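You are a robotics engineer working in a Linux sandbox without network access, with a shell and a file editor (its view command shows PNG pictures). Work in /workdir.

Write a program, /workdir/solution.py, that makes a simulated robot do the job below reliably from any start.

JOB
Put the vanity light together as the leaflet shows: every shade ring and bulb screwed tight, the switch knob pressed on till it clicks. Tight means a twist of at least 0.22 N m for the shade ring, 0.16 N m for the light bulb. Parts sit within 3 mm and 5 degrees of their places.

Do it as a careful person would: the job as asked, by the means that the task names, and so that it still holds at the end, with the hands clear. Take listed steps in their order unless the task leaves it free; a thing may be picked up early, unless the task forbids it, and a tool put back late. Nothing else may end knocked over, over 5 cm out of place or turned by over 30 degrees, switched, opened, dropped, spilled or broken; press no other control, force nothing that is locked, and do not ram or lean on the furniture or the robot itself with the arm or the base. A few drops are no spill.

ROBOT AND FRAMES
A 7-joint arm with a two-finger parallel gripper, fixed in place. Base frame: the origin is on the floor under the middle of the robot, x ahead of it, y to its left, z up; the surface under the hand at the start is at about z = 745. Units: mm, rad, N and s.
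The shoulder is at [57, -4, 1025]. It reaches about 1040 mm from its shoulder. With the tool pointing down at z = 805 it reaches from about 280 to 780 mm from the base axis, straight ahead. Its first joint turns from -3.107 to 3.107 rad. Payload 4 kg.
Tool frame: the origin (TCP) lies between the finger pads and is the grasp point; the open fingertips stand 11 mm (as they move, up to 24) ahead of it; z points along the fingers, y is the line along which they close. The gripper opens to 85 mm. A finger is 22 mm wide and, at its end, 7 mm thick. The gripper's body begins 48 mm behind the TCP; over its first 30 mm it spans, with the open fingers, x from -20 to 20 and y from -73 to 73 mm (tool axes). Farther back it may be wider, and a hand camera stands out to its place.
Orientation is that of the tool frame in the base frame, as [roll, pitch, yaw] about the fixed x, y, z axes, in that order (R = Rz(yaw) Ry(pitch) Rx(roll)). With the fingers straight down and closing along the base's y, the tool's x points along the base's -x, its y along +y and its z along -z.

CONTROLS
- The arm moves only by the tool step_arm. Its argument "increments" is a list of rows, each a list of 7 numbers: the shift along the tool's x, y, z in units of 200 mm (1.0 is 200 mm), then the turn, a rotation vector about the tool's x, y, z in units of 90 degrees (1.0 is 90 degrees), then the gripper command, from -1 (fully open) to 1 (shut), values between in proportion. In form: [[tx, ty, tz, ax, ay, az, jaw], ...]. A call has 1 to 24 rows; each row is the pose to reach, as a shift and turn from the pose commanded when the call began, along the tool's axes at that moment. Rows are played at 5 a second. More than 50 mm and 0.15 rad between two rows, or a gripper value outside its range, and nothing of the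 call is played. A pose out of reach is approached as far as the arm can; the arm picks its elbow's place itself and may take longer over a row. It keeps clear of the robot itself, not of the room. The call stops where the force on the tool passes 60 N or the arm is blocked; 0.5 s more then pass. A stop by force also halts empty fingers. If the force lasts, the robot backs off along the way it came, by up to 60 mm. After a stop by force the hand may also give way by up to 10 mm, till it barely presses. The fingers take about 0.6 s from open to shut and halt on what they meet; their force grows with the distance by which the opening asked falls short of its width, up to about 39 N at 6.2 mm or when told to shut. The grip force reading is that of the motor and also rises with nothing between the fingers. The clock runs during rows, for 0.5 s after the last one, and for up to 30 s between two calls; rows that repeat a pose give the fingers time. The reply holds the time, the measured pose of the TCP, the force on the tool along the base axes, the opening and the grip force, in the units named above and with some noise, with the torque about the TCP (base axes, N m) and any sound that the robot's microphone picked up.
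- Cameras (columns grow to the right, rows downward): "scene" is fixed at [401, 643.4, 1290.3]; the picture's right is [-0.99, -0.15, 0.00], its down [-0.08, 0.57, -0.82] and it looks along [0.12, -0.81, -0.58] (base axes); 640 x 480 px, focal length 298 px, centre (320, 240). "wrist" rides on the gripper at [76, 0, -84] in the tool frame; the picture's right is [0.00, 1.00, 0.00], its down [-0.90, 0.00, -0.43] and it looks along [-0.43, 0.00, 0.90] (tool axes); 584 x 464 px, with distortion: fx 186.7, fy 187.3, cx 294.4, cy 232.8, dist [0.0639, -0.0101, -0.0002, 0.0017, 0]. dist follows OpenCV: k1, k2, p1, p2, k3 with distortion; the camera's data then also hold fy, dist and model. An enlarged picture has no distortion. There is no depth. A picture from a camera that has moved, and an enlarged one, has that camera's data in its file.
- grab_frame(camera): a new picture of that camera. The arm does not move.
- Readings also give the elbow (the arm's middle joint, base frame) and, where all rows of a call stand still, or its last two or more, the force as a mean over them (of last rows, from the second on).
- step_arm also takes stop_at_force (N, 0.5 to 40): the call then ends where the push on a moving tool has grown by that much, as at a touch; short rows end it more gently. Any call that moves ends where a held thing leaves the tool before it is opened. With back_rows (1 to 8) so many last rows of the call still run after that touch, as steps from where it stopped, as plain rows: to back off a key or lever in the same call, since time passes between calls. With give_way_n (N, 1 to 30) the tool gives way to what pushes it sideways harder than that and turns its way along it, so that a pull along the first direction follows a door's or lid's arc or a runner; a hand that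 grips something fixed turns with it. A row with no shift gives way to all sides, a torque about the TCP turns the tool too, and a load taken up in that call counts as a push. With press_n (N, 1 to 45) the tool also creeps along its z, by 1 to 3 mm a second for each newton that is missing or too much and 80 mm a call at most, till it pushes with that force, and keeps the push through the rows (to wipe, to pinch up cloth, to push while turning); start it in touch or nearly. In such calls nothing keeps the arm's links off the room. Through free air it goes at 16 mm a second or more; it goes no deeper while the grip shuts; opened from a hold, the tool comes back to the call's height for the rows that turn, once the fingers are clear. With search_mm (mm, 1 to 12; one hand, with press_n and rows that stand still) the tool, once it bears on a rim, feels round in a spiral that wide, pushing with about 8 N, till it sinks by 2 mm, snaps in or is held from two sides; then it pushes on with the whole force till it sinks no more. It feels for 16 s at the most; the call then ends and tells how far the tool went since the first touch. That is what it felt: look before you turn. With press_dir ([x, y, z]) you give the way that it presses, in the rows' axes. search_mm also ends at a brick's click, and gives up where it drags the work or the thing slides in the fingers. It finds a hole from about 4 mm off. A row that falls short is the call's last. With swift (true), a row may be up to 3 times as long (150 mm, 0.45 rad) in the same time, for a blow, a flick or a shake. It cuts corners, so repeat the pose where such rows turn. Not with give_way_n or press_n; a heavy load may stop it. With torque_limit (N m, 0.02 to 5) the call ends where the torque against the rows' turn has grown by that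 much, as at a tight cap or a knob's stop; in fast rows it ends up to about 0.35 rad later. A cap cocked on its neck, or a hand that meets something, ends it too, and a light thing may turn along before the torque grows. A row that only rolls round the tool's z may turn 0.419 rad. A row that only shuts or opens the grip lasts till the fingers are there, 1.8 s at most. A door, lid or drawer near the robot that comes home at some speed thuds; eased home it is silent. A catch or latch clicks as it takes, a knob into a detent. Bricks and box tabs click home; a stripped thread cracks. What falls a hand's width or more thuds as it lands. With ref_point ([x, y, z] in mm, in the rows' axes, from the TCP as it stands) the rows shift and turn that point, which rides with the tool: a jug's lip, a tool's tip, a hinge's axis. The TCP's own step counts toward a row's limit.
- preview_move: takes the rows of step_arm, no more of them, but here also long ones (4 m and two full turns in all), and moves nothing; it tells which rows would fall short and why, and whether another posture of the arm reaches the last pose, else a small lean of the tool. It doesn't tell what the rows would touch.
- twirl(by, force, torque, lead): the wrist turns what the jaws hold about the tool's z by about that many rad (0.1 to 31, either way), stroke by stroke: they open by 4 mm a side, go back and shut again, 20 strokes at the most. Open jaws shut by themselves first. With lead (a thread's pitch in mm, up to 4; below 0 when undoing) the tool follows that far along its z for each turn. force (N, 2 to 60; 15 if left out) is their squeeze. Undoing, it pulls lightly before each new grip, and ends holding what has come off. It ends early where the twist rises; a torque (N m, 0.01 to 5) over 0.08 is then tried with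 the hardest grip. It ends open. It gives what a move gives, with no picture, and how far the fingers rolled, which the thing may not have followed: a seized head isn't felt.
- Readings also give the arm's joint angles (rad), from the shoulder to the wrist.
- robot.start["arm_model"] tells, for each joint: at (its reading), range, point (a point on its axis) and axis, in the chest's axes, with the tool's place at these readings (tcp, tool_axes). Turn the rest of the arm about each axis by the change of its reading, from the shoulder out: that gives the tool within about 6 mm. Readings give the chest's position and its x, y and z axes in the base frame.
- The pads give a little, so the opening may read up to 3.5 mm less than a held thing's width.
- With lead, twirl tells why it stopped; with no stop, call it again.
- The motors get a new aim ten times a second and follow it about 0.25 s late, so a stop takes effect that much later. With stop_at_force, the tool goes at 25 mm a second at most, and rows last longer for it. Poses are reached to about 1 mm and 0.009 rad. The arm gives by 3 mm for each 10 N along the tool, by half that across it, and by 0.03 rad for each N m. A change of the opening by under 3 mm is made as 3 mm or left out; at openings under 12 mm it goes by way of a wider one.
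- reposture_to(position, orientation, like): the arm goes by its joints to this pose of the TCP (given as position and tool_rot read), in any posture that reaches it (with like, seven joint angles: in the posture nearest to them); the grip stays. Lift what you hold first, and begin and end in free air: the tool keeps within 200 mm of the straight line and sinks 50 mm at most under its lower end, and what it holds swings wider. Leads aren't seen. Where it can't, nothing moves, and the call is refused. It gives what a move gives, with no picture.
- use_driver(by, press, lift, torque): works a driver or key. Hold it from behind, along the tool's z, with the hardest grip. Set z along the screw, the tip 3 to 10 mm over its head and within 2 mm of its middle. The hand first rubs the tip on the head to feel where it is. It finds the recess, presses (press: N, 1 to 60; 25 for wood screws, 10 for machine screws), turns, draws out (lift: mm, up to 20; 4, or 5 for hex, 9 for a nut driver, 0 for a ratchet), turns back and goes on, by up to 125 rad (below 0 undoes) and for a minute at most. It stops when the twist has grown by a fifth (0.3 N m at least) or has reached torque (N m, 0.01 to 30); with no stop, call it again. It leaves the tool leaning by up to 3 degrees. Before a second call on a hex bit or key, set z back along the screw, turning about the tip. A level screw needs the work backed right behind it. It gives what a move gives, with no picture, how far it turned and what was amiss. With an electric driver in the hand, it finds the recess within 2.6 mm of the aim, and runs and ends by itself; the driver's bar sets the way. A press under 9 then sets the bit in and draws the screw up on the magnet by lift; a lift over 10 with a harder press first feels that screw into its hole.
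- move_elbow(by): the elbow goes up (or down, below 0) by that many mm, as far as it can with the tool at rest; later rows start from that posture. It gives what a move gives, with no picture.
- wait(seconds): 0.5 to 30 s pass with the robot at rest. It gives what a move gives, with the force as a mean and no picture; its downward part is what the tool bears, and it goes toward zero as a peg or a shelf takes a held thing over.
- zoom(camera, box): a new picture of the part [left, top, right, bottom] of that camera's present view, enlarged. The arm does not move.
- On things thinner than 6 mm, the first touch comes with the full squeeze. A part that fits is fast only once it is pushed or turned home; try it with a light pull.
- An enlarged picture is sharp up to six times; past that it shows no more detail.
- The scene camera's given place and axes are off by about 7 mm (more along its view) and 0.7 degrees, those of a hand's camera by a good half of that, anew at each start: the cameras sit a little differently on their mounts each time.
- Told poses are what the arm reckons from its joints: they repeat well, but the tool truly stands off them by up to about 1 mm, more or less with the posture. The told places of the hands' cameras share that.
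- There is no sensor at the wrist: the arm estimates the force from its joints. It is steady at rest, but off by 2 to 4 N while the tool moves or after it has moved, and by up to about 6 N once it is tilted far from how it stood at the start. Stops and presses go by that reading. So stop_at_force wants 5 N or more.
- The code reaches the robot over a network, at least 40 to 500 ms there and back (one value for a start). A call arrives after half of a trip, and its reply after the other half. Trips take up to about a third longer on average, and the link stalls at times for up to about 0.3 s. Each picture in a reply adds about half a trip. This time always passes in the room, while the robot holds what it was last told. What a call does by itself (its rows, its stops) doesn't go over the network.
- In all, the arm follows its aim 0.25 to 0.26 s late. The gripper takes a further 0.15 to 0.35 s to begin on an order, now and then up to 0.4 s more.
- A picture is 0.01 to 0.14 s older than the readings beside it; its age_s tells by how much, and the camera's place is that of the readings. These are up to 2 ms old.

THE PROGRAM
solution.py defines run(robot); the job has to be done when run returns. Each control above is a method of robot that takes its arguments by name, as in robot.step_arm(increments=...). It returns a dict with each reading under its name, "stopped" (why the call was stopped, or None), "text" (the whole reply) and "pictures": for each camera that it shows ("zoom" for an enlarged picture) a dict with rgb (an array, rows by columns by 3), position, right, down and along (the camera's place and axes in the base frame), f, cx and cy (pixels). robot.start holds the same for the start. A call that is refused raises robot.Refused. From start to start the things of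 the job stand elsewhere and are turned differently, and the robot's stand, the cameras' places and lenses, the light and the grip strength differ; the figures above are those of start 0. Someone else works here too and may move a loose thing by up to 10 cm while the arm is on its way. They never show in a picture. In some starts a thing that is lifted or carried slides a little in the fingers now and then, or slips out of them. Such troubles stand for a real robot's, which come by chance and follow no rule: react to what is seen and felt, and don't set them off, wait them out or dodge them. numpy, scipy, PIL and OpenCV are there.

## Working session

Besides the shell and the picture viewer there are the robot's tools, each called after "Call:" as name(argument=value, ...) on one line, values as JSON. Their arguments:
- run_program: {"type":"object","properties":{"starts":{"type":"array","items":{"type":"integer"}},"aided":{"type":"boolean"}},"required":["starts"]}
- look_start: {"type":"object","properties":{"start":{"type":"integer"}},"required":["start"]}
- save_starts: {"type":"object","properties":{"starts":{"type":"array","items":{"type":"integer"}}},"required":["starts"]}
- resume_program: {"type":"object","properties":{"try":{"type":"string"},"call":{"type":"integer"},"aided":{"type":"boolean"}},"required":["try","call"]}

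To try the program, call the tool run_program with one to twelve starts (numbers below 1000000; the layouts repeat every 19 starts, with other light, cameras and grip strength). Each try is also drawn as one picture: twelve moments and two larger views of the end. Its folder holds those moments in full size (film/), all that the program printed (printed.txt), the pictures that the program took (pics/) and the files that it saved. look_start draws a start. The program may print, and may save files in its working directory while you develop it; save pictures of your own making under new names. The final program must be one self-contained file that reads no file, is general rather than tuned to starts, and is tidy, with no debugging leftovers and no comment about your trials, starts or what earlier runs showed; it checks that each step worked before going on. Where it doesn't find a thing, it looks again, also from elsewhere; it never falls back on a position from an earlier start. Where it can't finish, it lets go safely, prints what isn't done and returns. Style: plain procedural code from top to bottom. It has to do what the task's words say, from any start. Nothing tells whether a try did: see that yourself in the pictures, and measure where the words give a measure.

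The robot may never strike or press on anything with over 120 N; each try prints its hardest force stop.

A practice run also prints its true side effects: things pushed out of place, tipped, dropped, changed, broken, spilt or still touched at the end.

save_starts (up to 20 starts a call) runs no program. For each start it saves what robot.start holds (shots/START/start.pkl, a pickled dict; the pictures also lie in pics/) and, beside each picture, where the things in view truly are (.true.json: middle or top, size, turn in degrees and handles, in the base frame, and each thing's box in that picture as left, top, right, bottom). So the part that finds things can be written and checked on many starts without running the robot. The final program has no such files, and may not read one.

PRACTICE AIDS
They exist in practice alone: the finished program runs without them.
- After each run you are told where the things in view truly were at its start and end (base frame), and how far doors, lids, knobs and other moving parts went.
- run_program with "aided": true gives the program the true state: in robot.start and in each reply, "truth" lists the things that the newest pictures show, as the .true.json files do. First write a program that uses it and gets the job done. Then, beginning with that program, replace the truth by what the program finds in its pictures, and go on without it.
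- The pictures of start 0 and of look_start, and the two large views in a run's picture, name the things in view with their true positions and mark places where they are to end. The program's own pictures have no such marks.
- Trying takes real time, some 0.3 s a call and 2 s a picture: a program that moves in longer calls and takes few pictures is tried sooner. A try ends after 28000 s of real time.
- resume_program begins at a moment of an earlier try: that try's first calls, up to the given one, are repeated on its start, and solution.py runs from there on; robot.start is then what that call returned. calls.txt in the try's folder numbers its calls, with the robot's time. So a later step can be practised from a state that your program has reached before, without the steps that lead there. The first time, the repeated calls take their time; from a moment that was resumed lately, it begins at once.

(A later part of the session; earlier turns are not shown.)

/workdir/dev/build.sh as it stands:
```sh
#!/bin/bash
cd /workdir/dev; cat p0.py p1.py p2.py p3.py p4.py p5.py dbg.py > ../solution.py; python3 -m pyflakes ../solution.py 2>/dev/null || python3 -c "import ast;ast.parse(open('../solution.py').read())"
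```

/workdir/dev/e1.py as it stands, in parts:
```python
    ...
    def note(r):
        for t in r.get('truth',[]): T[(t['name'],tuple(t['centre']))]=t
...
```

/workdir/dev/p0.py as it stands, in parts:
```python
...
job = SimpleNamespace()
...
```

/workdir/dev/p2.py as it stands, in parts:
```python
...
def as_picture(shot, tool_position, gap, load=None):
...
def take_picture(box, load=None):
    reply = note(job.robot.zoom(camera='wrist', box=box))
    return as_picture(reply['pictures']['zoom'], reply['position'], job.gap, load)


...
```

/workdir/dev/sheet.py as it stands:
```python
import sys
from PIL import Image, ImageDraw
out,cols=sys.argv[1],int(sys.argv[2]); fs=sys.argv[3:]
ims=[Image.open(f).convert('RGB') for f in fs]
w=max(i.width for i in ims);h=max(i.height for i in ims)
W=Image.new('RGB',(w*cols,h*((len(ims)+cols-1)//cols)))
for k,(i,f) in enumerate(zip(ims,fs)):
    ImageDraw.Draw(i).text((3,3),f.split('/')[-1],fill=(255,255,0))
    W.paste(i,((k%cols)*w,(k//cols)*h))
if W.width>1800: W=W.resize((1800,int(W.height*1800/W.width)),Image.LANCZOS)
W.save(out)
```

```bash
cd /workdir; cat dev/p5.py
```

```text
# ---------------------------------------------------------------- looking round

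def loose_parts(kind=None):
    return [part for part in job.parts if part.socket is None and part is not job.held and kind in (None, part.kind)]


def survey(round_number):
    """Pictures of the whole table from high up; each further round takes them from other places."""
    azimuths = radians(np.arange(-50, 83, 33) + (0, 16, -16)[round_number % 3])
    if abs(polar(job.tool)[0] - azimuths[-1]) < abs(polar(job.tool)[0] - azimuths[0]):
        azimuths = azimuths[::-1]
    height = job.table + (385, 340, 400)[round_number % 3]
    stations = [from_polar(azimuth, radius, height, 0, -lean)
                for azimuth in azimuths for radius, lean in ((380, 0.0), (480, 0.65))]
    job.opening = OPEN
    reposture(stations[0])
    pictures = []
    for station in stations:
        follow([station])
        pictures.append(take_picture([146, 20, 438, 252]))
    return pictures


def sight_socket(index, picture, reach=10):
    """The socket's mouth in a close picture, or None."""
    for pose in scan('mouth', [socket_pose(index)], grid(reach, reach, 1.5), [picture], 1.5):
        pose, score = fit('mouth', pose, [picture], UPRIGHT)
        if score > 0.5:
            return pose
    return None


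def sight_stem(picture, expected):
    found = scan('stem', [expected], grid(6, 6, 1), [picture], 1.0, 3, 2)
    return max((fit('stem', pose, [picture], (2, 2, 0.5, 0.001, 0.001, 0.001), reaches=(1.5, 0.8)) for pose in found),
               key=lambda f: f[1], default=(expected, 0.0))


def study_bar(sightings):
    """Look closely at the sockets, to place bar and camera exactly and to tell the end with the stem."""
    nearest = min(range(3), key=lambda index: norm(socket_pose(index)[:2, 3] - job.shoulder[:2]))
    stations = [(index, 0.45, 0.0) for index in (0, 2)] + [(nearest, 0.0, twist) for twist in (-2.1, 0.0, 2.1)]
    ends, close = {}, []
    for index, lean, twist in stations:
        socket = socket_pose(index)
        azimuth, radius, height = polar(socket @ DOWN)[:3]
        travel(within_reach(from_polar(azimuth, radius, height, 0, -lean, twist) @ shift(-20, 0, -110)))
        picture = picture_of(placed(socket, surface('mouth')), 15)
        pose = sight_socket(index, picture)
        if pose is not None:
            close.append(sighting(index, picture, pose))
        if lean:
            ends[index] = picture_of(placed(job.bar @ shift((index - 1) * STEM_ALONG, 0, STEM_TOP), surface('stem')), 20)
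    if len(close) < 4:
        return False
    calibrate(sightings + close)
    scores = {index: sight_stem(picture, job.bar @ shift((index - 1) * STEM_ALONG, 0, STEM_TOP))[1]
              for index, picture in ends.items()}
    log('stem', scores)
    if scores[0] > scores[2]:
        job.bar = job.bar @ turn(z=pi)
    return max(scores.values()) > 0.3


def find_parts(pictures):
    """Find all loose parts anew. Tells whether none is missing."""
    job.parts = [part for part in job.parts if part.socket is not None]
    job.holder = next(iter(search('holder', pictures, job.bar, (650, 400), 1)), job.holder)
    for kind, toppled in (('shade', False), ('ring', False), ('bulb', False), ('knob', False), ('ring', True), ('knob', True)):
        missing = PARTS[kind].count - sum(part.kind == kind for part in job.parts)
        if missing:
            job.parts += [SimpleNamespace(kind=kind, pose=pose, socket=None, done=False)
                          for pose in search(kind, pictures, job.bar, (650, 400), missing, job.parts, toppled)]
    return len(job.parts) == sum(about.count for about in PARTS.values())


def mark_out_table():
    """The table reaches at least as far as the things on it; between them and the robot the air is free."""
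    points = obstacles()
    feet = points[points[:, 2] < job.table + 25, :2]
    job.table_top = ConvexHull(feet).equations
    job.area = ConvexHull(np.vstack([feet, job.shoulder[:2] + grid(250, 250, 250)[:, :2]])).equations


def get_bearings():
    """Find the bar, the leaflet and the parts."""
    pictures, bar_known = [], False
    for round_number in range(3):
        pictures += survey(round_number)
        if not bar_known:
            job.mount, job.table = frame(CAMERA_PLACE, CAMERA_AXES), TABLE_GUESS
            sightings = find_bar(pictures)
            if not sightings:
                continue
            calibrate(sightings)
            job.leaflet = find_leaflet(pictures)
            bar_known = study_bar(sightings)
        if bar_known:
            job.leaflet = find_leaflet(pictures)
            if find_parts(pictures) and job.leaflet is not None:
                break
            go_clear()
    if not bar_known:
        raise RuntimeError('the lamp bar was not found')
    mark_out_table()


def go_clear():
    """Raise the hand well over everything, drawn in toward the robot."""
    azimuth, radius, height, _, _, twist = polar(job.tool)
    high = from_polar(azimuth, np.clip(radius, 380, 500), max(height, job.table + 300), twist=np.clip(twist, -2, 2))
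    way = way_to(high)
    if way is None:
        follow([within_reach(shift(z=max(job.table + 300 - height, 0)) @ job.tool)])
        reposture(high)
    else:
        follow(way)


def overlook(part):
    """Take the hand high over a part, untwisted and with the elbow up, and picture the table round it."""
    azimuth, radius = polar(frame(part.pose[:3, 3], DOWN[:3, :3]))[:2]
    stand_off = np.clip(radius - 60, 380, 600)
    pose = from_polar(azimuth, stand_off, job.table + 260, 0, -np.clip((radius - stand_off - 30) / 330, 0, 0.8))
    job.opening = OPEN
    way = way_to(pose)
    if way is None:
        go_clear()
        reposture(shift(z=60) @ pose)
    follow(way or [pose])
    if abs(job.joints[2]) > 0.35:
        note(job.robot.move_elbow(by=200))
        follow([pose])
    return picture_of(circle(130, job.table + 20, 50)[:, :3] + part.pose[:3, 3] * [1, 1, 0], 50)


def spot(part, picture, reach):
    """Find a loose part within reach of where it was. Tells whether it is there."""
    others = [other for other in job.parts if other is not part]
    for toppled in (False, True) if part.kind in ('ring', 'knob') else (False,):
        for pose in search(part.kind, [picture], part.pose, (reach, reach), 1, others, toppled):
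            log('spot', part.kind, reach, toppled, 'moved', pose[:3, 3] - part.pose[:3, 3])
            part.pose = pose
            return True
    return False


def check_surroundings(picture):
    """Keep track of the loose parts in a picture: someone may have moved one."""
    for part in loose_parts():
        if in_view(picture, project(picture, placed(part.pose, surface(part.kind)))).mean() > 0.9:
            if settle(part.kind, part.pose, [picture])[1] < SURE[part.kind]:
                log('not where it was', part.kind, part.pose[:3, 3])
                spot(part, picture, 120)


def look_again():
    """Search the whole table anew for the loose parts."""
    pictures = []
    for round_number in (1, 0, 2):
        go_clear()
        pictures += survey(round_number)
        if find_parts(pictures):
            break


# ---------------------------------------------------------------- handling the parts

def place_pose(kind, index, height):
    """The pose of a part on its socket or stem, with its origin at this height over the table."""
    return job.bar @ shift(STEM_ALONG if kind == 'knob' else (index - 1) * SOCKET_SPACING, 0, height)


def pick_up(part, goal, rise):
    """Take a part in a way that suits its goal. Gives the tool's pose planned for the goal."""
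    about = PARTS[part.kind]
    for _ in range(4):
        pick, place = choose_transfer(part, goal, rise)
        log('plan', part.kind, 'pick', polar(pick), 'place', polar(place))
        set_fingers(about.opening)
        travel(backed_off(pick))
        planned, hold = pick, inv(part.pose) @ pick
        if not spot(part, picture_of(placed(part.pose, surface(part.kind)), 22), 15):
            if not spot(part, overlook(part), 130):
                job.lost = True
                raise RuntimeError(f'a {part.kind} is not where it was')
            continue
        pick = min(spun(part.kind, part.pose, hold), key=lambda pose: angle_between(pose, planned))
        if distance(pick, planned) < 5 and angle_between(pick, planned) < 0.12:
            break
    else:
        raise RuntimeError(f'the {part.kind} does not stay put')
    if feel_way(pick @ shift(z=-30)) > 5 or feel_way(pick) > 2.5:
        raise RuntimeError(f'the fingers met something on their way to the {part.kind}')
    hold = inv(job.tool) @ part.pose
    set_fingers(0.0)
    if abs(job.gap - about.width) > 2.3:
        raise RuntimeError(f'the fingers did not close on the {part.kind} (gap {job.gap})')
    job.held, job.hold = part, hold
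    follow([shift(z=25) @ job.tool], stride=8)
    return place


def measure_hold():
    """See how the part now lies in the fingers."""
    kind, expected = job.held.kind, job.hold
    picture = picture_of(placed(job.tool @ expected, surface(kind)), 10)
    pivot = shift(z=10)
    poses = [picture.tool @ pivot @ turn(y=angle) @ inv(pivot) @ expected for angle in radians(np.arange(-20, 21, 4))]
    offsets = grid(12, 14, 2)[:, [0, 2, 1]] @ picture.tool[:3, :3].T
    fits = [fit(kind, pose, [picture], (3, 0.5, 3, 0.01, 0.06, 0.01), picture.tool[:3, :3])
            for pose in [picture.tool @ expected] + scan(kind, poses, offsets, [picture], 2.0, 2, 4)]
    pose, score = max(fits, key=lambda f: f[1])
    if fits[0][1] > score - 0.04:
        pose, score = fits[0]
    change = inv(picture.tool) @ pose @ inv(frame(axes=expected[:3, :3]))
    log('hold', kind, [round(f[1], 2) for f in fits], change[:3, 3] - expected[:3, 3], np.degrees(rotation_vector(change)), dbg=(picture, kind, pose))
    if score < 0.3:
        raise RuntimeError(f'the {kind} cannot be made out in the fingers')
    job.hold = inv(picture.tool) @ pose


def measure_place(kind, index):
    """Look at the socket or stem that comes next, and correct the bar's pose by it."""
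    expected = stem_pose() if kind == 'knob' else socket_pose(index)
    picture = picture_of(placed(expected, surface('stem' if kind == 'knob' else 'mouth')), 14, load_in_hand())
    if kind == 'knob':
        pose, score = sight_stem(picture, expected)
        pose = pose if score > 0.3 else None
    else:
        pose = sight_socket(index, picture)
    if pose is None:
        log('place', dbg=(picture, 'mouth', expected))
        raise RuntimeError(f'the place for the {kind} cannot be made out')
    eye = camera(picture)[:3, 3]
    ray = pose[:3, 3] - eye
    change = eye + ray * (expected[2, 3] - eye[2]) / ray[2] - expected[:3, 3]
    log('place', kind, change, pose[2, 3] - expected[2, 3], dbg=(picture, 'stem' if kind == 'knob' else 'mouth', pose))
    job.bar = shift(*change) @ job.bar


def placing_pose(goal, rise, planned):
    """The tool's pose that puts the held part at the goal, as like the planned one as may be."""
    poses = spun(job.held.kind, goal, inv(job.hold))
    biases = np.array([3 * angle_between(pose, planned) for pose in poses])
    best = best_poses(poses, rise, obstacles(), PARTS[job.held.kind].opening, 1, biases)
    if not best:
        raise RuntimeError(f'the {job.held.kind} cannot be placed as it is held')
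    return best[0][1]


def let_go():
    part, job.held = job.held, None
    part.pose = job.tool @ job.hold
    set_fingers(PARTS[part.kind].opening)
    follow([job.tool @ shift(z=-30), within_reach(job.tool @ shift(z=-55))], stride=10)


def put_on(index, place):
    """Set the held part on its socket or stem."""
    part, about = job.held, PARTS[job.held.kind]
    for attempt in range(4):
        target, radius = (stem_pose(), 11) if part.kind == 'knob' else (socket_pose(index), 21)
        viewpoint(shift(z=about.rise + 12) @ place, target, radius)
        measure_hold()
        measure_place(part.kind, index)
        place = placing_pose(place_pose(part.kind, index, about.set_at), about.rise, place)
        travel(shift(z=about.rise) @ place)
        follow([shift(z=about.rise - 3) @ place])
        feel_way(shift(z=-2) @ place)
        if attempt and job.tool[2, 3] - place[2, 3] > 3:
            stand(10, press_n=10, search_mm=4, press_dir=(-job.tool[2, :3]).tolist())
            check_held()
        log('put on', part.kind, job.tool[:3, 3] - place[:3, 3])
        if job.tool[2, 3] - place[2, 3] < 3:
            part.socket = index
            return let_go()
        follow([shift(z=place[2, 3] + about.rise - job.tool[2, 3]) @ job.tool], stride=10)
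    raise RuntimeError(f'the {part.kind} does not go on')


def mounted_shades():
    return [('shade', place_pose('shade', index, PARTS['shade'].home)) for index in range(3)]


def free_places(part):
    """Poses for laying a part down on free table, the roomiest first."""
    spots = placed(job.bar, grid(600, 380, 20))
    spots = spots[(spots[:, :2] @ job.table_top[:, :2].T + job.table_top[:, 2]).max(axis=1) < -50]
    points = obstacles([part], mounted_shades())[::3, :2]
    radii = norm(spots[:, :2] - job.shoulder[:2], axis=1)
    merits = np.array([min(norm(points - place[:2], axis=1).min(), 110) for place in spots]) - 0.12 * np.abs(radii - 530)
    goals = []
    for _ in range(4):
        place = spots[merits.argmax()] * [1, 1, 0]
        merits[norm(spots[:, :2] - place[:2], axis=1) < 60] = -np.inf
        azimuth = np.arctan2(place[1] - job.shoulder[1], place[0] - job.shoulder[0])
        if part.kind == 'bulb':
            goals += [shift(*place) @ resting(azimuth + pi + yaw, GLOBE, radians(79)) for yaw in (0.7, -0.7, 1.4, -1.4)]
        else:
            goals += [shift(*place) @ pose for pose in resting_poses(part.kind)[::3]]
    return goals


def lay_down(goal, place):
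    """Lay the held part on the table."""
    travel(shift(z=25) @ placing_pose(goal, 25, place))
    measure_hold()
    place = placing_pose(goal, 25, place)
    travel(shift(z=20) @ place)
    feel_way(shift(z=-1.5) @ place, force=6)
    let_go()


def move_aside(part):
    """Lay a part where it can be taken for the lamp, even when the shades are on."""
    about = PARTS[part.kind]
    for goal in free_places(part):
        there = SimpleNamespace(kind=part.kind, pose=goal)
        later = obstacles([part], mounted_shades() if part.kind in ('ring', 'bulb') else [])
        if transfers(part, goal, 25) and transfers(there, place_pose(part.kind, 1, about.set_at), about.rise, later, later):
            log('move aside', part.kind, part.pose[:3, 3], goal[:3, 3])
            return lay_down(goal, pick_up(part, goal, 25))
    raise RuntimeError(f'found no way to take the {part.kind}')


def make_room():
    """Move the rings and bulbs that the shades would box in."""
    for part in loose_parts('ring') + loose_parts('bulb'):
        later = obstacles(loose_parts('shade') + loose_parts('knob'), mounted_shades())
        lamp = obstacles(job.parts, mounted_shades())
        about = PARTS[part.kind]
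        if apart(part.pose, job.bar) < 380 and abs(placed(inv(job.bar), part.pose[:3, 3])[1]) < 170:
            options = transfers(part, place_pose(part.kind, 1, about.set_at), about.rise, later, lamp)
            log('room', part.kind, options[0][0] if options else None)
            if not options:
                check_surroundings(overlook(part))
                move_aside(part)


def bring(kind):
    """Take a loose part of this kind and set it on a free place of the lamp."""
    about = PARTS[kind]
    if not loose_parts(kind):
        look_again()
    free = [index for index in range(about.count) if not any(p.kind == kind and p.socket == index for p in job.parts)]
    parts = sorted(loose_parts(kind), key=lambda part: -norm(part.pose[:2, 3] - job.shoulder[:2]))
    if not parts:
        raise RuntimeError(f'a {kind} cannot be found')
    choices = []
    for part in parts:
        index = min(free, key=lambda index: apart(part.pose, socket_pose(index)))
        options = transfers(part, place_pose(kind, index, about.set_at), about.rise)
        if options:
            choices.append((options[0][0] * (kind != 'shade'), len(choices), part, index))
    _, _, part, index = min(choices, default=(0, 0, parts[0], None))
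    log('bring', kind, [(round(c[0], 1), c[2].pose[:2, 3].round(), c[3]) for c in choices])
    check_surroundings(overlook(part))
    if index is None:
        return move_aside(part)
    put_on(index, pick_up(part, place_pose(kind, index, about.set_at), about.rise))


# ---------------------------------------------------------------- finishing each part

def inspect(part):
    """Look at a part on the lamp. Gives its pose there, in the frame of its home, or None."""
    about = PARTS[part.kind]
    home = place_pose(part.kind, part.socket, about.home)
    model = 'globe' if part.kind == 'bulb' else part.kind
    twist = np.clip(polar(job.tool)[5], -1.5, 1.5)
    near = pointing_down(placed(home, [0, 0, surface(part.kind)[:, 2].max() + 45]), twist)
    viewpoint(near, home, 50 if part.kind == 'shade' else 28)
    picture = picture_of(placed(home, surface(model)), 18)
    offsets = np.vstack([grid(4, 4, 2) + [0, 0, z] for z in range(-2, 22, 2)])
    yaws = np.arange(-3, 3) * pi / 18 if part.kind == 'shade' else [0]
    fits = [fit(model, pose, [picture], (0.7, 0.7, 4, 0.02, 0.02, 0.1))
            for pose in scan(model, [home @ turn(z=yaw) for yaw in yaws], offsets, [picture], 2.0, 3, 4)]
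    pose, score = max(fits, key=lambda f: f[1], default=(home, 0.0))
    log('inspect', part.kind, round(score, 2), (inv(home) @ pose)[:3, 3], np.degrees(rotation_vector(inv(home) @ pose)), dbg=(picture, model, pose))
    if score < 0.35:
        return None
    part.pose = pose
    return inv(home) @ pose


def press_home(part):
    """Press the knob down with the shut fingertips till it clicks."""
    top = placed(place_pose('knob', 0, PARTS['knob'].set_at), [0, 0, 11 + fingertip(0)])
    twist = polar(job.tool)[5]
    travel(pointing_down(top + [0, 0, 25], twist))
    set_fingers(0.0)
    feel_way(pointing_down(top + [0, 0, 2], twist))
    for force in (20, 32, 45):
        if 'snap' not in job.heard:
            stand(10, press_n=force)
            log('press', force, job.tool[2, 3] - top[2], job.heard)
    follow([pointing_down(top + [0, 0, 30], twist)], stride=10)
    set_fingers(OPEN)
    if 'snap' not in job.heard:
        raise RuntimeError('the knob did not click')


def screw_tight(part):
    """Turn a ring or bulb down its thread till the twist is there."""
    about = PARTS[part.kind]
    grip = part.pose[:3, 3] + [0, 0, about.turn_at]
    set_fingers(about.opening + 2)
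    twist = np.clip(polar(job.tool)[5], -1.5, 1.5)
    travel(pointing_down(grip + [0, 0, 50], twist))
    if feel_way(pointing_down(grip + [0, 0, 25], twist)) > 4 or feel_way(pointing_down(grip, twist)) > 2.5:
        raise RuntimeError(f'the fingers met something on their way to the {part.kind}')
    tight = False
    for _ in range(4):
        reply = note(job.robot.twirl(by=14, force=20, torque=about.torque, lead=about.pitch))
        log('twirl', reply['fingers rolled'], reply['stopped'], job.tool[:3, 3] - grip, job.gap)
        tight = 'torque' in str(reply['stopped'])
        if tight:
            break
    job.opening = max(job.gap, about.opening)
    follow([pointing_down(job.tool[:3, 3] + [0, 0, rise], polar(job.tool)[5]) for rise in (25, 50)], stride=10)
    if not tight:
        raise RuntimeError(f'the {part.kind} does not get tight')


def finish(part):
    """Make a part that was set on the lamp fast, and see that it is home."""
    seat = inspect(part)
    if seat is None or norm(seat[:2, 3]) > 4:
        part.socket, job.lost = None, True
        raise RuntimeError(f'the {part.kind} did not stay on the lamp')
    if part.kind == 'knob':
        press_home(part)
    elif part.kind != 'shade':
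        screw_tight(part)
    if part.kind != 'shade':
        seat = inspect(part)
    if seat is None or abs(seat[2, 3]) > 3:
        raise RuntimeError(f'the {part.kind} is not home')
    part.done = True


def recover():
    """After any trouble: get the hand empty and clear, and know again where the parts lie."""
    part = job.held
    if part is not None and job.gap < PARTS[part.kind].width * 0.5:
        job.held, part.pose = None, shift(*(job.tool @ job.hold)[:2, 3], job.table + 20)
        follow([within_reach(shift(z=60) @ job.tool)])
        job.lost = not spot(part, overlook(part), 150)
    elif part is not None:
        for goal in free_places(part):
            if best_poses(spun(part.kind, goal, inv(job.hold)), 25, obstacles(), PARTS[part.kind].opening, 1):
                lay_down(goal, job.tool)
                break
    elif job.tool[2, 3] < job.table + 160:
        set_fingers(max(job.opening, job.gap + 15, 24))
        follow([job.tool @ shift(z=-30), within_reach(job.tool @ shift(z=-70))], stride=10)
    if job.lost:
        look_again()
        job.lost = False


def persist(action, *arguments):
    """Try an action; after a trouble, recover from it. Tells whether the action went through."""
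    try:
        action(*arguments)
        return True
    except (RuntimeError, job.robot.Refused) as trouble:
        print(f'Trouble: {trouble}.')
    for _ in range(2):
        try:
            recover()
            break
        except (RuntimeError, job.robot.Refused) as trouble:
            print(f'Trouble while recovering: {trouble}.')
    return False


def left_to_do(kind):
    return PARTS[kind].count - sum(part.kind == kind and part.done for part in job.parts)


def assemble(kind):
    """Put all parts of one kind on the lamp. Tells whether they are."""
    for _ in range(3 * PARTS[kind].count + 7):
        waiting = [part for part in job.parts if part.kind == kind and part.socket is not None and not part.done]
        if waiting:
            persist(finish, waiting[0])
        elif left_to_do(kind):
            persist(bring, kind)
    return not left_to_do(kind)


def run(robot):
    start = robot.start
    vars(job).update(robot=robot, heard='', held=None, hold=None, lost=False, parts=[], holder=None, leaflet=None,
                     bar=None, opening=OPEN, table=TABLE_GUESS, mount=frame(CAMERA_PLACE, CAMERA_AXES),
                     shoulder=np.add(start['chest position'], [*start['arm_model']['point'][0][:2], 0]))
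    note(start)
    try:
        get_bearings()
        for kind in PARTS:
            if kind == 'shade':
                persist(make_room) or persist(make_room)
            if not assemble(kind):
                break
        go_clear()
    except (RuntimeError, robot.Refused) as trouble:
        print(f'Stopped: {trouble}.')
    undone = [f'{left_to_do(kind)} x {kind}' for kind in PARTS if left_to_do(kind)]
    print('Not done: ' + ', '.join(undone) + '.' if undone else 'The vanity light is assembled.')
```

```bash
cd /workdir; python3 - <<'E'
import re
p='dev/p2.py'; s=open(p).read()
s=s.replace("""    reply = note(job.robot.zoom(camera='wrist', box=box))
    return as_picture(reply['pictures']['zoom'], reply['position'], job.gap, load)""","""    reply = job.robot.zoom(camera='wrist', box=box)
    return as_picture(reply['pictures']['zoom'], job.tool[:3, 3], job.gap, load)""")
open(p,'w').write(s)
E
bash dev/build.sh; ls runs | tail -3; cat dev/e1.py | head -60
```

```text
017_start37
017_start47
018_start21
def run(robot):
    init(robot)
    T={}
    def note(r):
        for t in r.get('truth',[]): T[(t['name'],tuple(t['centre']))]=t
    note(robot.start)
    log={'survey':[],'calib':[],'close':[],'start':robot.start}
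    def shot(box):
        r0=A.r; r=robot.zoom(camera='wrist',box=box); note(r); w=robot.wait(seconds=.5)
        return dict(r['pictures']['zoom'],p=A.p,R=A.R,p2=np.array(w['position']),R2=rot_of(w))
    def pose(az,rad,z,lean,tw=0):
        R=down(az)@Rot.from_rotvec([0,lean,0]).as_matrix()@Rot.from_rotvec([0,0,-tw]).as_matrix()
        return np.array([60+rad*np.cos(az),rad*np.sin(az),z]),R
    repost(*pose(np.radians(-50),380,1130,0))
    for az in (-50,-17,16,49,82):
        for rad,lean in ((380,0),(480,.65)):
            p,R=pose(np.radians(az),rad,1130,lean); r=go(p,R,hold=1)
            log['survey'].append(shot([146,20,438,252]))
    bar=[t for t in T.values() if t['name']=='lamp bar'][0]; a=np.radians(bar['yaw']); d=np.array([np.cos(a),np.sin(a),0]); c=np.r_[bar['centre'][:2],817.]
    def zbox(P,size):
        cm=wristcam(); u,v=project(cm,P)[0]; h=size/2*cm['f']/((np.array(P)-cm['position'])@cm['along']); w=h*584/464
        return [int(max(0,u-w)),int(max(0,v-h)),int(min(584,u+w)),int(min(464,v+h))]
    s=c+160*d; az=np.arctan2(s[1],s[0]-60)
    go(*pose(az,450,1100,0))
    for tw,lean,h in ((0,0,100),(2.2,0,100),(0,.3,170),(-2.2,0,100)):
        R=down(az)@Rot.from_rotvec([0,lean,0]).as_matrix()@Rot.from_rotvec([0,0,-tw]).as_matrix()
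        go(s-R@[20,0,h],R,hold=1); log['calib'].append(shot(zbox(s,70)))
    go(*pose(az,450,1050,0)); robot.move_elbow(by=200)
    for t in list(T.values()):
        if t['name'] in('leaflet','lamp bar','bulb holder'): continue
        P=np.array(t['centre']); az=np.arctan2(P[1],P[0]-60); rad=np.hypot(P[0]-60,P[1])
        if rad>1100: continue
        go(np.r_[A.p[:2],1040]); lean=np.clip((rad-600)/450,0,.8); p,R=pose(az,rad,770,lean); p=p-R[:,2]*150
        go(np.r_[p[:2],1040],R); go(p,R,hold=1)
        log['close'].append((t,shot(zbox(P,max(t['size'])*1.3+40))))
    log['truth']=list(T.values())
    pickle.dump(log,open('data.pkl','wb'))
```

Call:
run_program(starts=[21])

```text
start 21: the program ran to its end; ended at 1238 s after 423 calls; force stops 0; side effects: none; picture: runs/019_start21/film.png
truly, at the start (base frame, mm): lamp bar middle [649.0, 172.0, 781.0], turned -91.0 degrees; glass shade middle [620.0, 589.0, 775.0], turned -83.0 degrees; glass shade middle [432.0, 493.0, 775.0], turned 101.0 degrees; glass shade middle [453.0, -214.0, 775.0], turned -88.0 degrees; shade ring middle [476.0, 331.0, 760.0], turned -94.0 degrees; light bulb middle [541.0, 131.0, 765.0], turned 28.0 degrees; shade ring middle [386.0, -29.0, 760.0], turned -23.0 degrees; light bulb middle [646.0, -199.0, 765.0], turned 12.0 degrees; shade ring middle [450.0, 251.0, 760.0], turned 20.0 degrees; light bulb middle [460.0, -35.0, 790.0], turned -90.0 degrees; switch knob middle [568.0, -179.0, 756.0], turned -159.0 degrees
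truly, at the end (base frame, mm): lamp bar middle [649.0, 172.0, 781.0], turned -91.0 degrees; glass shade middle [652.0, 332.0, 809.0], turned -91.0 degrees; glass shade middle [649.0, 172.0, 809.0], turned 88.0 degrees; glass shade middle [645.0, 13.0, 809.0], turned -32.0 degrees; shade ring middle [652.0, 332.0, 797.0], turned -120.0 degrees; light bulb middle [652.0, 332.0, 835.0], turned 125.0 degrees; shade ring middle [646.0, 12.0, 797.0], turned -33.0 degrees; light bulb middle [649.0, 172.0, 835.0], turned 96.0 degrees; shade ring middle [649.0, 172.0, 797.0], turned -5.0 degrees; light bulb middle [646.0, 12.0, 835.0], turned -90.0 degrees; switch knob middle [644.0, -80.0, 783.0], turned -144.0 degrees; bulb holder middle [460.0, 40.0, 756.0], turned -90.0 degrees; leaflet middle [891.0, 83.0, 878.0], turned -93.0 degrees
Trouble: the arm did not get where it should (None).
The vanity light is assembled.
```

```bash
cd /workdir; cat runs/019_start21/log.txt; ls runs/019_start21 | head -80
```

```text
[40 63s] stem {0: np.float64(0.15294117647058825), 2: np.float64(0.8235294117647058)}
[40 63s] bring knob [(np.float64(0.0), array([ 569., -179.]), 0)]
[47 84s] plan knob pick [ -0.34 539.3  773.85  -0.    -0.     0.27] place [ -0.14 589.29 802.19  -0.     0.     0.38]
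[51 90s] spot knob 15 False moved [-0.03 -0.48 -0.21]
[58 103s] hold knob [np.float64(0.59), np.float64(0.69), np.float64(0.69)] [-2.16 -0.13  3.  ] [ 0.07  0.93 -0.  ]
[59 103s] place knob [0.24 0.16 0.  ] 0.18
[63 108s]   >> step_arm stopped in row 6: the force on the tool changed by as much as was asked; the commanded pose now lies on the row's line, as far along as the tool got None [645.7, -79.7, 811.6] [-1.5, 1.5, 1.8] 23.5
[63 108s] put on knob [-1.09 -0.61  6.9 ]
[67 110s] hold knob [np.float64(0.81), np.float64(0.69), np.float64(0.59)] [ 0.1  -0.04 -0.11] [-0.03  0.04  0.  ]
[68 110s] place knob [ 0.01 -0.11  0.  ] 0.03
[72 115s]   >> step_arm stopped in row 7: the force on the tool changed by as much as was asked; the commanded pose now lies on the row's line, as far along as the tool got None [646.7, -79.2, 812.0] [-1.8, 0.9, 0.0] 23.5
[73 119s]   >> step_arm stopped in row 10: it sank and bears again, or is held from two sides; the commanded pose is now the measured one None [645.3, -80.0, 802.1] [-2.2, 0.3, 1.3] 23.5
[73 119s] put on knob [-1.42 -0.74 -2.49]
[78 124s] inspect knob 0.8 [-0.02  0.77  1.21] [0.07 0.17 0.52]
[83 132s]   >> step_arm None snap [645.0, -80.4, 817.9] [-6.7, 1.6, 18.1] 0.0
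[83 132s] press 20 -1.17 snap
[84 134s] PRINT Trouble: the arm did not get where it should (None).
[84 134s] persist:1368 / finish:1335 / press_home:1300 / follow:306 q [0.031, 0.86, 0.339, 1.251, -0.29, 1.077, 0.574]
[89 139s] inspect knob 0.85 [ 0.05 -0.5  -2.31] [-0.77 -0.21  0.01]
[98 150s] inspect knob 0.83 [ 0.18 -0.43 -1.9 ] [-0.62 -0.32 -0.03]
[98 150s] room bulb None
[101 154s] move aside bulb [540.74 112.93 768.4 ] [530.84 254.5  768.29]
[102 154s] plan bulb pick [  0.23 492.33 774.2   -0.07  -0.25   1.38] place [  0.5  535.18 774.29   0.     0.     0.7 ]
[106 162s] spot bulb 15 False moved [-0.2   0.43 -0.17]
[113 175s] hold bulb [np.float64(0.55), np.float64(0.45), np.float64(0.55)] [-0.24 -0.62 -0.45] [-0.03 -2.26  0.12]
[118 183s] bring shade [(np.float64(0.0), array([619., 588.]), 0), (np.float64(0.0), array([432., 493.]), 0), (np.float64(0.0), array([ 454., -214.]), 2)]
[122 187s] plan shade pick [  0.78 753.83 797.24   0.14  -0.32  -1.16] place [  0.46 625.28 831.27   0.19  -0.29  -1.01]
[126 194s] spot shade 15 False moved [0.58 1.   0.29]
[133 208s] hold shade [np.float64(0.55), np.float64(0.42), np.float64(0.4)] [-0.77 -0.36  0.17] [ 0.87 -0.19  0.29]
[134 208s] place shade [-0.16 -0.39  0.  ] -0.68
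[138 214s] put on shade [-0.28 -0.09 -0.39]
[143 220s] inspect shade 0.71 [-0.67 -0.23  0.06] [-0.01  0.19  0.23]
[143 220s] bring shade [(np.float64(0.0), array([432., 493.]), 1), (np.float64(0.0), array([ 454., -214.]), 2)]
[146 225s] not where it was bulb [531.37 254.59 767.84]
[146 225s] spot bulb 120 False moved [-8.3   3.24  0.42]
[147 225s] plan shade pick [  0.82 608.16 797.22   0.35  -0.04  -0.11] place [  0.19 630.18 831.27   0.33   0.11   0.32]
[151 231s] spot shade 15 False moved [0.29 0.1  0.45]
[158 246s] hold shade [np.float64(0.36), np.float64(0.38), np.float64(0.51)] [-0.34 -0.57  3.07] [ 0.24 -0.51  0.14]
[159 246s] place shade [0.23 0.2  0.  ] -0.75
[163 253s] put on shade [-0.67  0.55 -1.9 ]
[168 259s] inspect shade 0.62 [-0.03  0.38  0.22] [-0.1  -0.18 -0.23]
[168 259s] bring shade [(np.float64(0.0), array([ 454., -214.]), 2)]
[174 266s] plan shade pick [ -0.58 395.02 797.21   0.2   -0.29  -0.97] place [ -0.08 555.11 831.27   0.31  -0.16  -0.47]
[178 273s] spot shade 15 False moved [-0.33 -0.65  0.15]
[185 289s] hold shade [np.float64(0.37), np.float64(0.36), np.float64(0.43)] [ 2.44  0.06 -0.15] [ 0.28 -2.7   0.25]
[186 289s] place shade [ 0.22 -0.08  0.  ] 0.37
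[190 297s] put on shade [ 0.36 -0.75  0.46]
[195 303s] inspect shade 0.56 [-0.6  -0.62 -2.07] [-0.84  0.27 -0.42]
[195 303s] bring ring [(np.float64(0.0), array([476., 331.]), 0), (np.float64(0.0), array([450., 251.]), 1), (np.float64(0.0), array([386., -29.]), 2)]
[201 310s] plan ring pick [  0.57 463.93 779.31  -0.     0.    -0.08] place [  0.28 613.98 825.29  -0.     0.    -0.04]
[205 316s] spot ring 15 False moved [0.32 0.22 0.13]
[212 330s] hold ring [np.float64(0.73), np.float64(0.77), np.float64(0.71)] [-0.25  0.4  -0.76] [-0.04  0.53  0.  ]
[213 330s] place ring [-0.4  -0.02  0.  ] -0.32
[217 336s] put on ring [0.48 0.33 0.82]
[222 341s] inspect ring 0.71 [-0.11  0.52  9.5 ] [ 0.65  0.18 -0.01]
[228 412s] twirl 14.0 None [-0.5   0.11 -5.79] 71.2
[229 480s] twirl 9.23 None [-0.7  -0.89 -7.59] 71.2
[230 492s] twirl 0.02 the twist at the wrist rose to the torque asked for [-0.4  -0.99 -7.49] 71.6
[234 496s] inspect ring 0.66 [ 0.32  0.08 -0.36] [ 0.72 -0.78  0.1 ]
[234 496s] bring ring [(np.float64(0.0), array([476., 331.]), 0), (np.float64(0.0), array([386., -29.]), 2)]
[239 502s] plan ring pick [  0.67 531.53 779.22  -0.     0.     0.08] place [  0.51 678.86 825.29  -0.     0.    -0.01]
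[243 508s] spot ring 15 False moved [0.38 0.47 0.13]
[250 522s] hold ring [np.float64(0.73), np.float64(0.73), np.float64(0.73)] [ 0.56 -0.13  0.11] [-0.04  0.56  0.  ]
[251 522s] place ring [ 0.06 -0.01  0.  ] -0.41
[255 528s] put on ring [0.32 0.29 0.74]
[260 534s] inspect ring 0.69 [0.08 0.01 9.03] [ 0.6  -0.12  0.04]
[266 605s] twirl 14.0 None [-0.3  -0.16 -7.42] 70.3
[267 646s] twirl 4.94 the twist at the wrist rose to the torque asked for [-0.6  -0.16 -9.02] 70.3
[271 649s] inspect ring 0.59 [-0.05  0.08 -0.72] [ 1.05  0.4  -0.06]
[271 649s] bring ring [(np.float64(0.0), array([386., -29.]), 2)]
[276 655s] plan ring pick [ -0.09 327.38 779.54  -0.    -0.     0.09] place [  0.02 586.   825.29  -0.     0.    -0.04]
[280 661s] spot ring 15 False moved [ 0.31  0.02 -0.21]
[287 676s] hold ring [np.float64(0.59), np.float64(0.71), np.float64(0.59)] [ 0.39 -0.23  3.13] [ 0.11  0.55 -0.  ]
[288 676s] place ring [0.25 0.06 0.  ] -0.29
[292 682s] put on ring [0.21 0.05 0.52]
[297 687s] inspect ring 0.69 [-0.19 -0.    8.98] [0.5  0.54 0.02]
[303 758s] twirl 14.0 None [-0.84 -0.16 -6.07] 70.3
[304 798s] twirl 4.89 the twist at the wrist rose to the torque asked for [-0.24 -0.46 -7.77] 70.3
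[308 801s] inspect ring 0.55 [-0.12  0.18 -0.54] [0.99 0.41 0.09]
[308 801s] bring bulb [(np.float64(3.0), array([ 646., -216.]), 2), (np.float64(2.9), array([523., 258.]), 0), (np.float64(0.0), array([460., -35.]), 2)]
[312 806s] plan bulb pick [ -0.09 401.89 814.74  -0.    -0.     0.09] place [  0.02 586.26 869.79  -0.     0.    -0.04]
[316 811s] spot bulb 15 False moved [-0.04  0.02 -0.66]
[323 825s] hold bulb [np.float64(0.73), np.float64(0.47), np.float64(0.49)] [-0.21 -0.14 -0.19] [ 0.07 -0.64  0.  ]
[324 825s] place bulb [-0.24 -0.01  0.  ] -0.1
[328 829s] put on bulb [ 0.29  0.02 -0.23]
[333 834s] inspect bulb 0.94 [ 0.05  0.01 10.94] [0.07 0.   0.  ]
[339 904s] twirl 14.0 None [-0.11 -0.01 -4.92] 67.6
[340 935s] twirl 4.22 the twist at the wrist rose to the torque asked for [-0.61 -0.41 -7.02] 67.6
[344 940s] inspect bulb 0.98 [-0.04  0.05  0.28] [-0.01 -0.03  0.  ]
[344 940s] bring bulb [(np.float64(3.0), array([ 646., -216.]), 1), (np.float64(2.9), array([523., 258.]), 0)]
[349 946s] plan bulb pick [  0.51 527.54 773.6    0.23  -0.42   0.41] place [  0.52 677.55 867.61  -0.84  -0.26   1.67]
[353 952s] spot bulb 15 False moved [ 0.23  0.28 -0.1 ]
[361 969s] hold bulb [np.float64(0.58), np.float64(0.5), np.float64(0.58)] [ 1.27 -0.44 -0.61] [-0.05  0.63  0.06]
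[362 969s] place bulb [-0.01  0.26  0.  ] 0.01
[366 973s] put on bulb [-0.65  1.2  -0.38]
[371 981s] inspect bulb 0.97 [ 0.63  0.55 10.58] [ 0.04 -0.04  0.16]
[377 1051s] twirl 14.0 None [ 0.16 -0.11 -7.66] 67.2
[378 1082s] twirl 4.56 the twist at the wrist rose to the torque asked for [  0.36   0.09 -10.06] 67.2
[382 1086s] inspect bulb 0.98 [0.66 1.32 1.5 ] [0.01 0.03 7.66]
[382 1086s] bring bulb [(np.float64(3.0), array([ 646., -216.]), 1)]
[387 1092s] plan bulb pick [ -0.35 624.65 774.24   0.13   0.04   1.89] place [  0.29 611.17 865.94  -1.07  -0.55   2.04]
[392 1101s] spot bulb 15 False moved [-0.16 -0.27 -0.04]
[400 1118s] hold bulb [np.float64(0.42), np.float64(0.52), np.float64(0.51)] [ 0.11 -0.07 -0.08] [-0.07  2.65  0.19]
[401 1118s] place bulb [-0.13 -0.04  0.  ] -0.28
[405 1123s] put on bulb [ 0.14 -0.28 -0.02]
[410 1132s] inspect bulb 0.97 [-0.29  0.01 11.24] [ 0.05 -0.03 -0.01]
[416 1192s] twirl 14.0 None [-0.03 -0.24 -5.83] 67.2
[417 1232s] twirl 4.71 the twist at the wrist rose to the torque asked for [ 0.17 -0.54 -7.93] 67.6
[421 1235s] inspect bulb 0.97 [ 0.42 -0.06  0.25] [ 0.    0.03 -0.01]
[423 1238s] PRINT The vanity light is assembled.
[423 1238s] end; real 1173 cpu 29
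calls.txt
d058_hold_knob.jpg
d059_place_stem.jpg
d067_hold_knob.jpg
d068_place_stem.jpg
d078_inspect_knob.jpg
d089_inspect_knob.jpg
d098_inspect_knob.jpg
d113_hold_bulb.jpg
d133_hold_shade.jpg
d134_place_mouth.jpg
d143_inspect_shade.jpg
d158_hold_shade.jpg
d159_place_mouth.jpg
d168_inspect_shade.jpg
d185_hold_shade.jpg
d186_place_mouth.jpg
d195_inspect_shade.jpg
d212_hold_ring.jpg
d213_place_mouth.jpg
d222_inspect_ring.jpg
d234_inspect_ring.jpg
d250_hold_ring.jpg
d251_place_mouth.jpg
d260_inspect_ring.jpg
d271_inspect_ring.jpg
d287_hold_ring.jpg
d288_place_mouth.jpg
d297_inspect_ring.jpg
d308_inspect_ring.jpg
d323_hold_bulb.jpg
d324_place_mouth.jpg
d333_inspect_globe.jpg
d344_inspect_globe.jpg
d361_hold_bulb.jpg
d362_place_mouth.jpg
d371_inspect_globe.jpg
d382_inspect_globe.jpg
d400_hold_bulb.jpg
d401_place_mouth.jpg
d410_inspect_globe.jpg
d421_inspect_globe.jpg
film
film.png
log.txt
pics
printed.txt
solution.py
```

View /workdir/runs/019_start21/film.png

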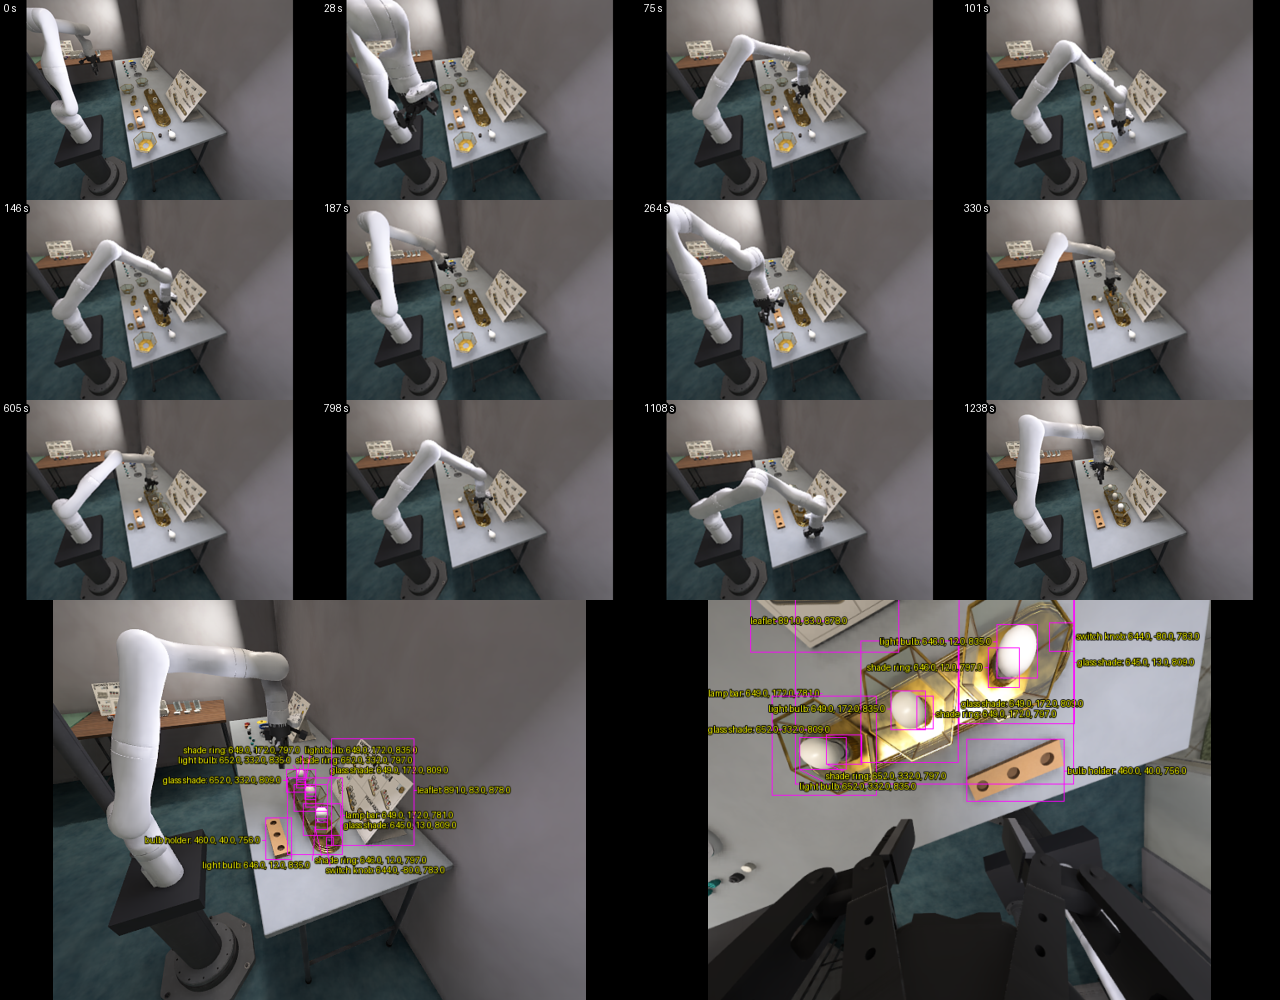

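```bash
cd /workdir; R=runs/019_start21; python3 dev/sheet.py v/a.jpg 3 $R/d058* $R/d067* $R/d059* $R/d158* $R/d250* $R/d287* $R/d361* $R/d400* $R/d195*; sed -n 54,76p $R/calls.txt | cut -c1-200
```

```text
54 99.4 s step_arm
55 101.2 s step_arm
56 101.2 s preview_move
57 103.0 s step_arm
58 103.0 s zoom
59 103.2 s zoom
60 103.3 s preview_move
61 104.5 s step_arm
62 105.6 s step_arm
63 107.5 s step_arm
64 108.8 s step_arm
65 108.9 s preview_move
66 110.1 s step_arm
67 110.1 s zoom
68 110.3 s zoom
69 110.4 s preview_move
70 111.6 s step_arm
71 112.7 s step_arm
72 114.6 s step_arm
73 118.7 s step_arm
74 120.5 s step_arm
75 122.8 s step_arm
76 122.9 s preview_move
```

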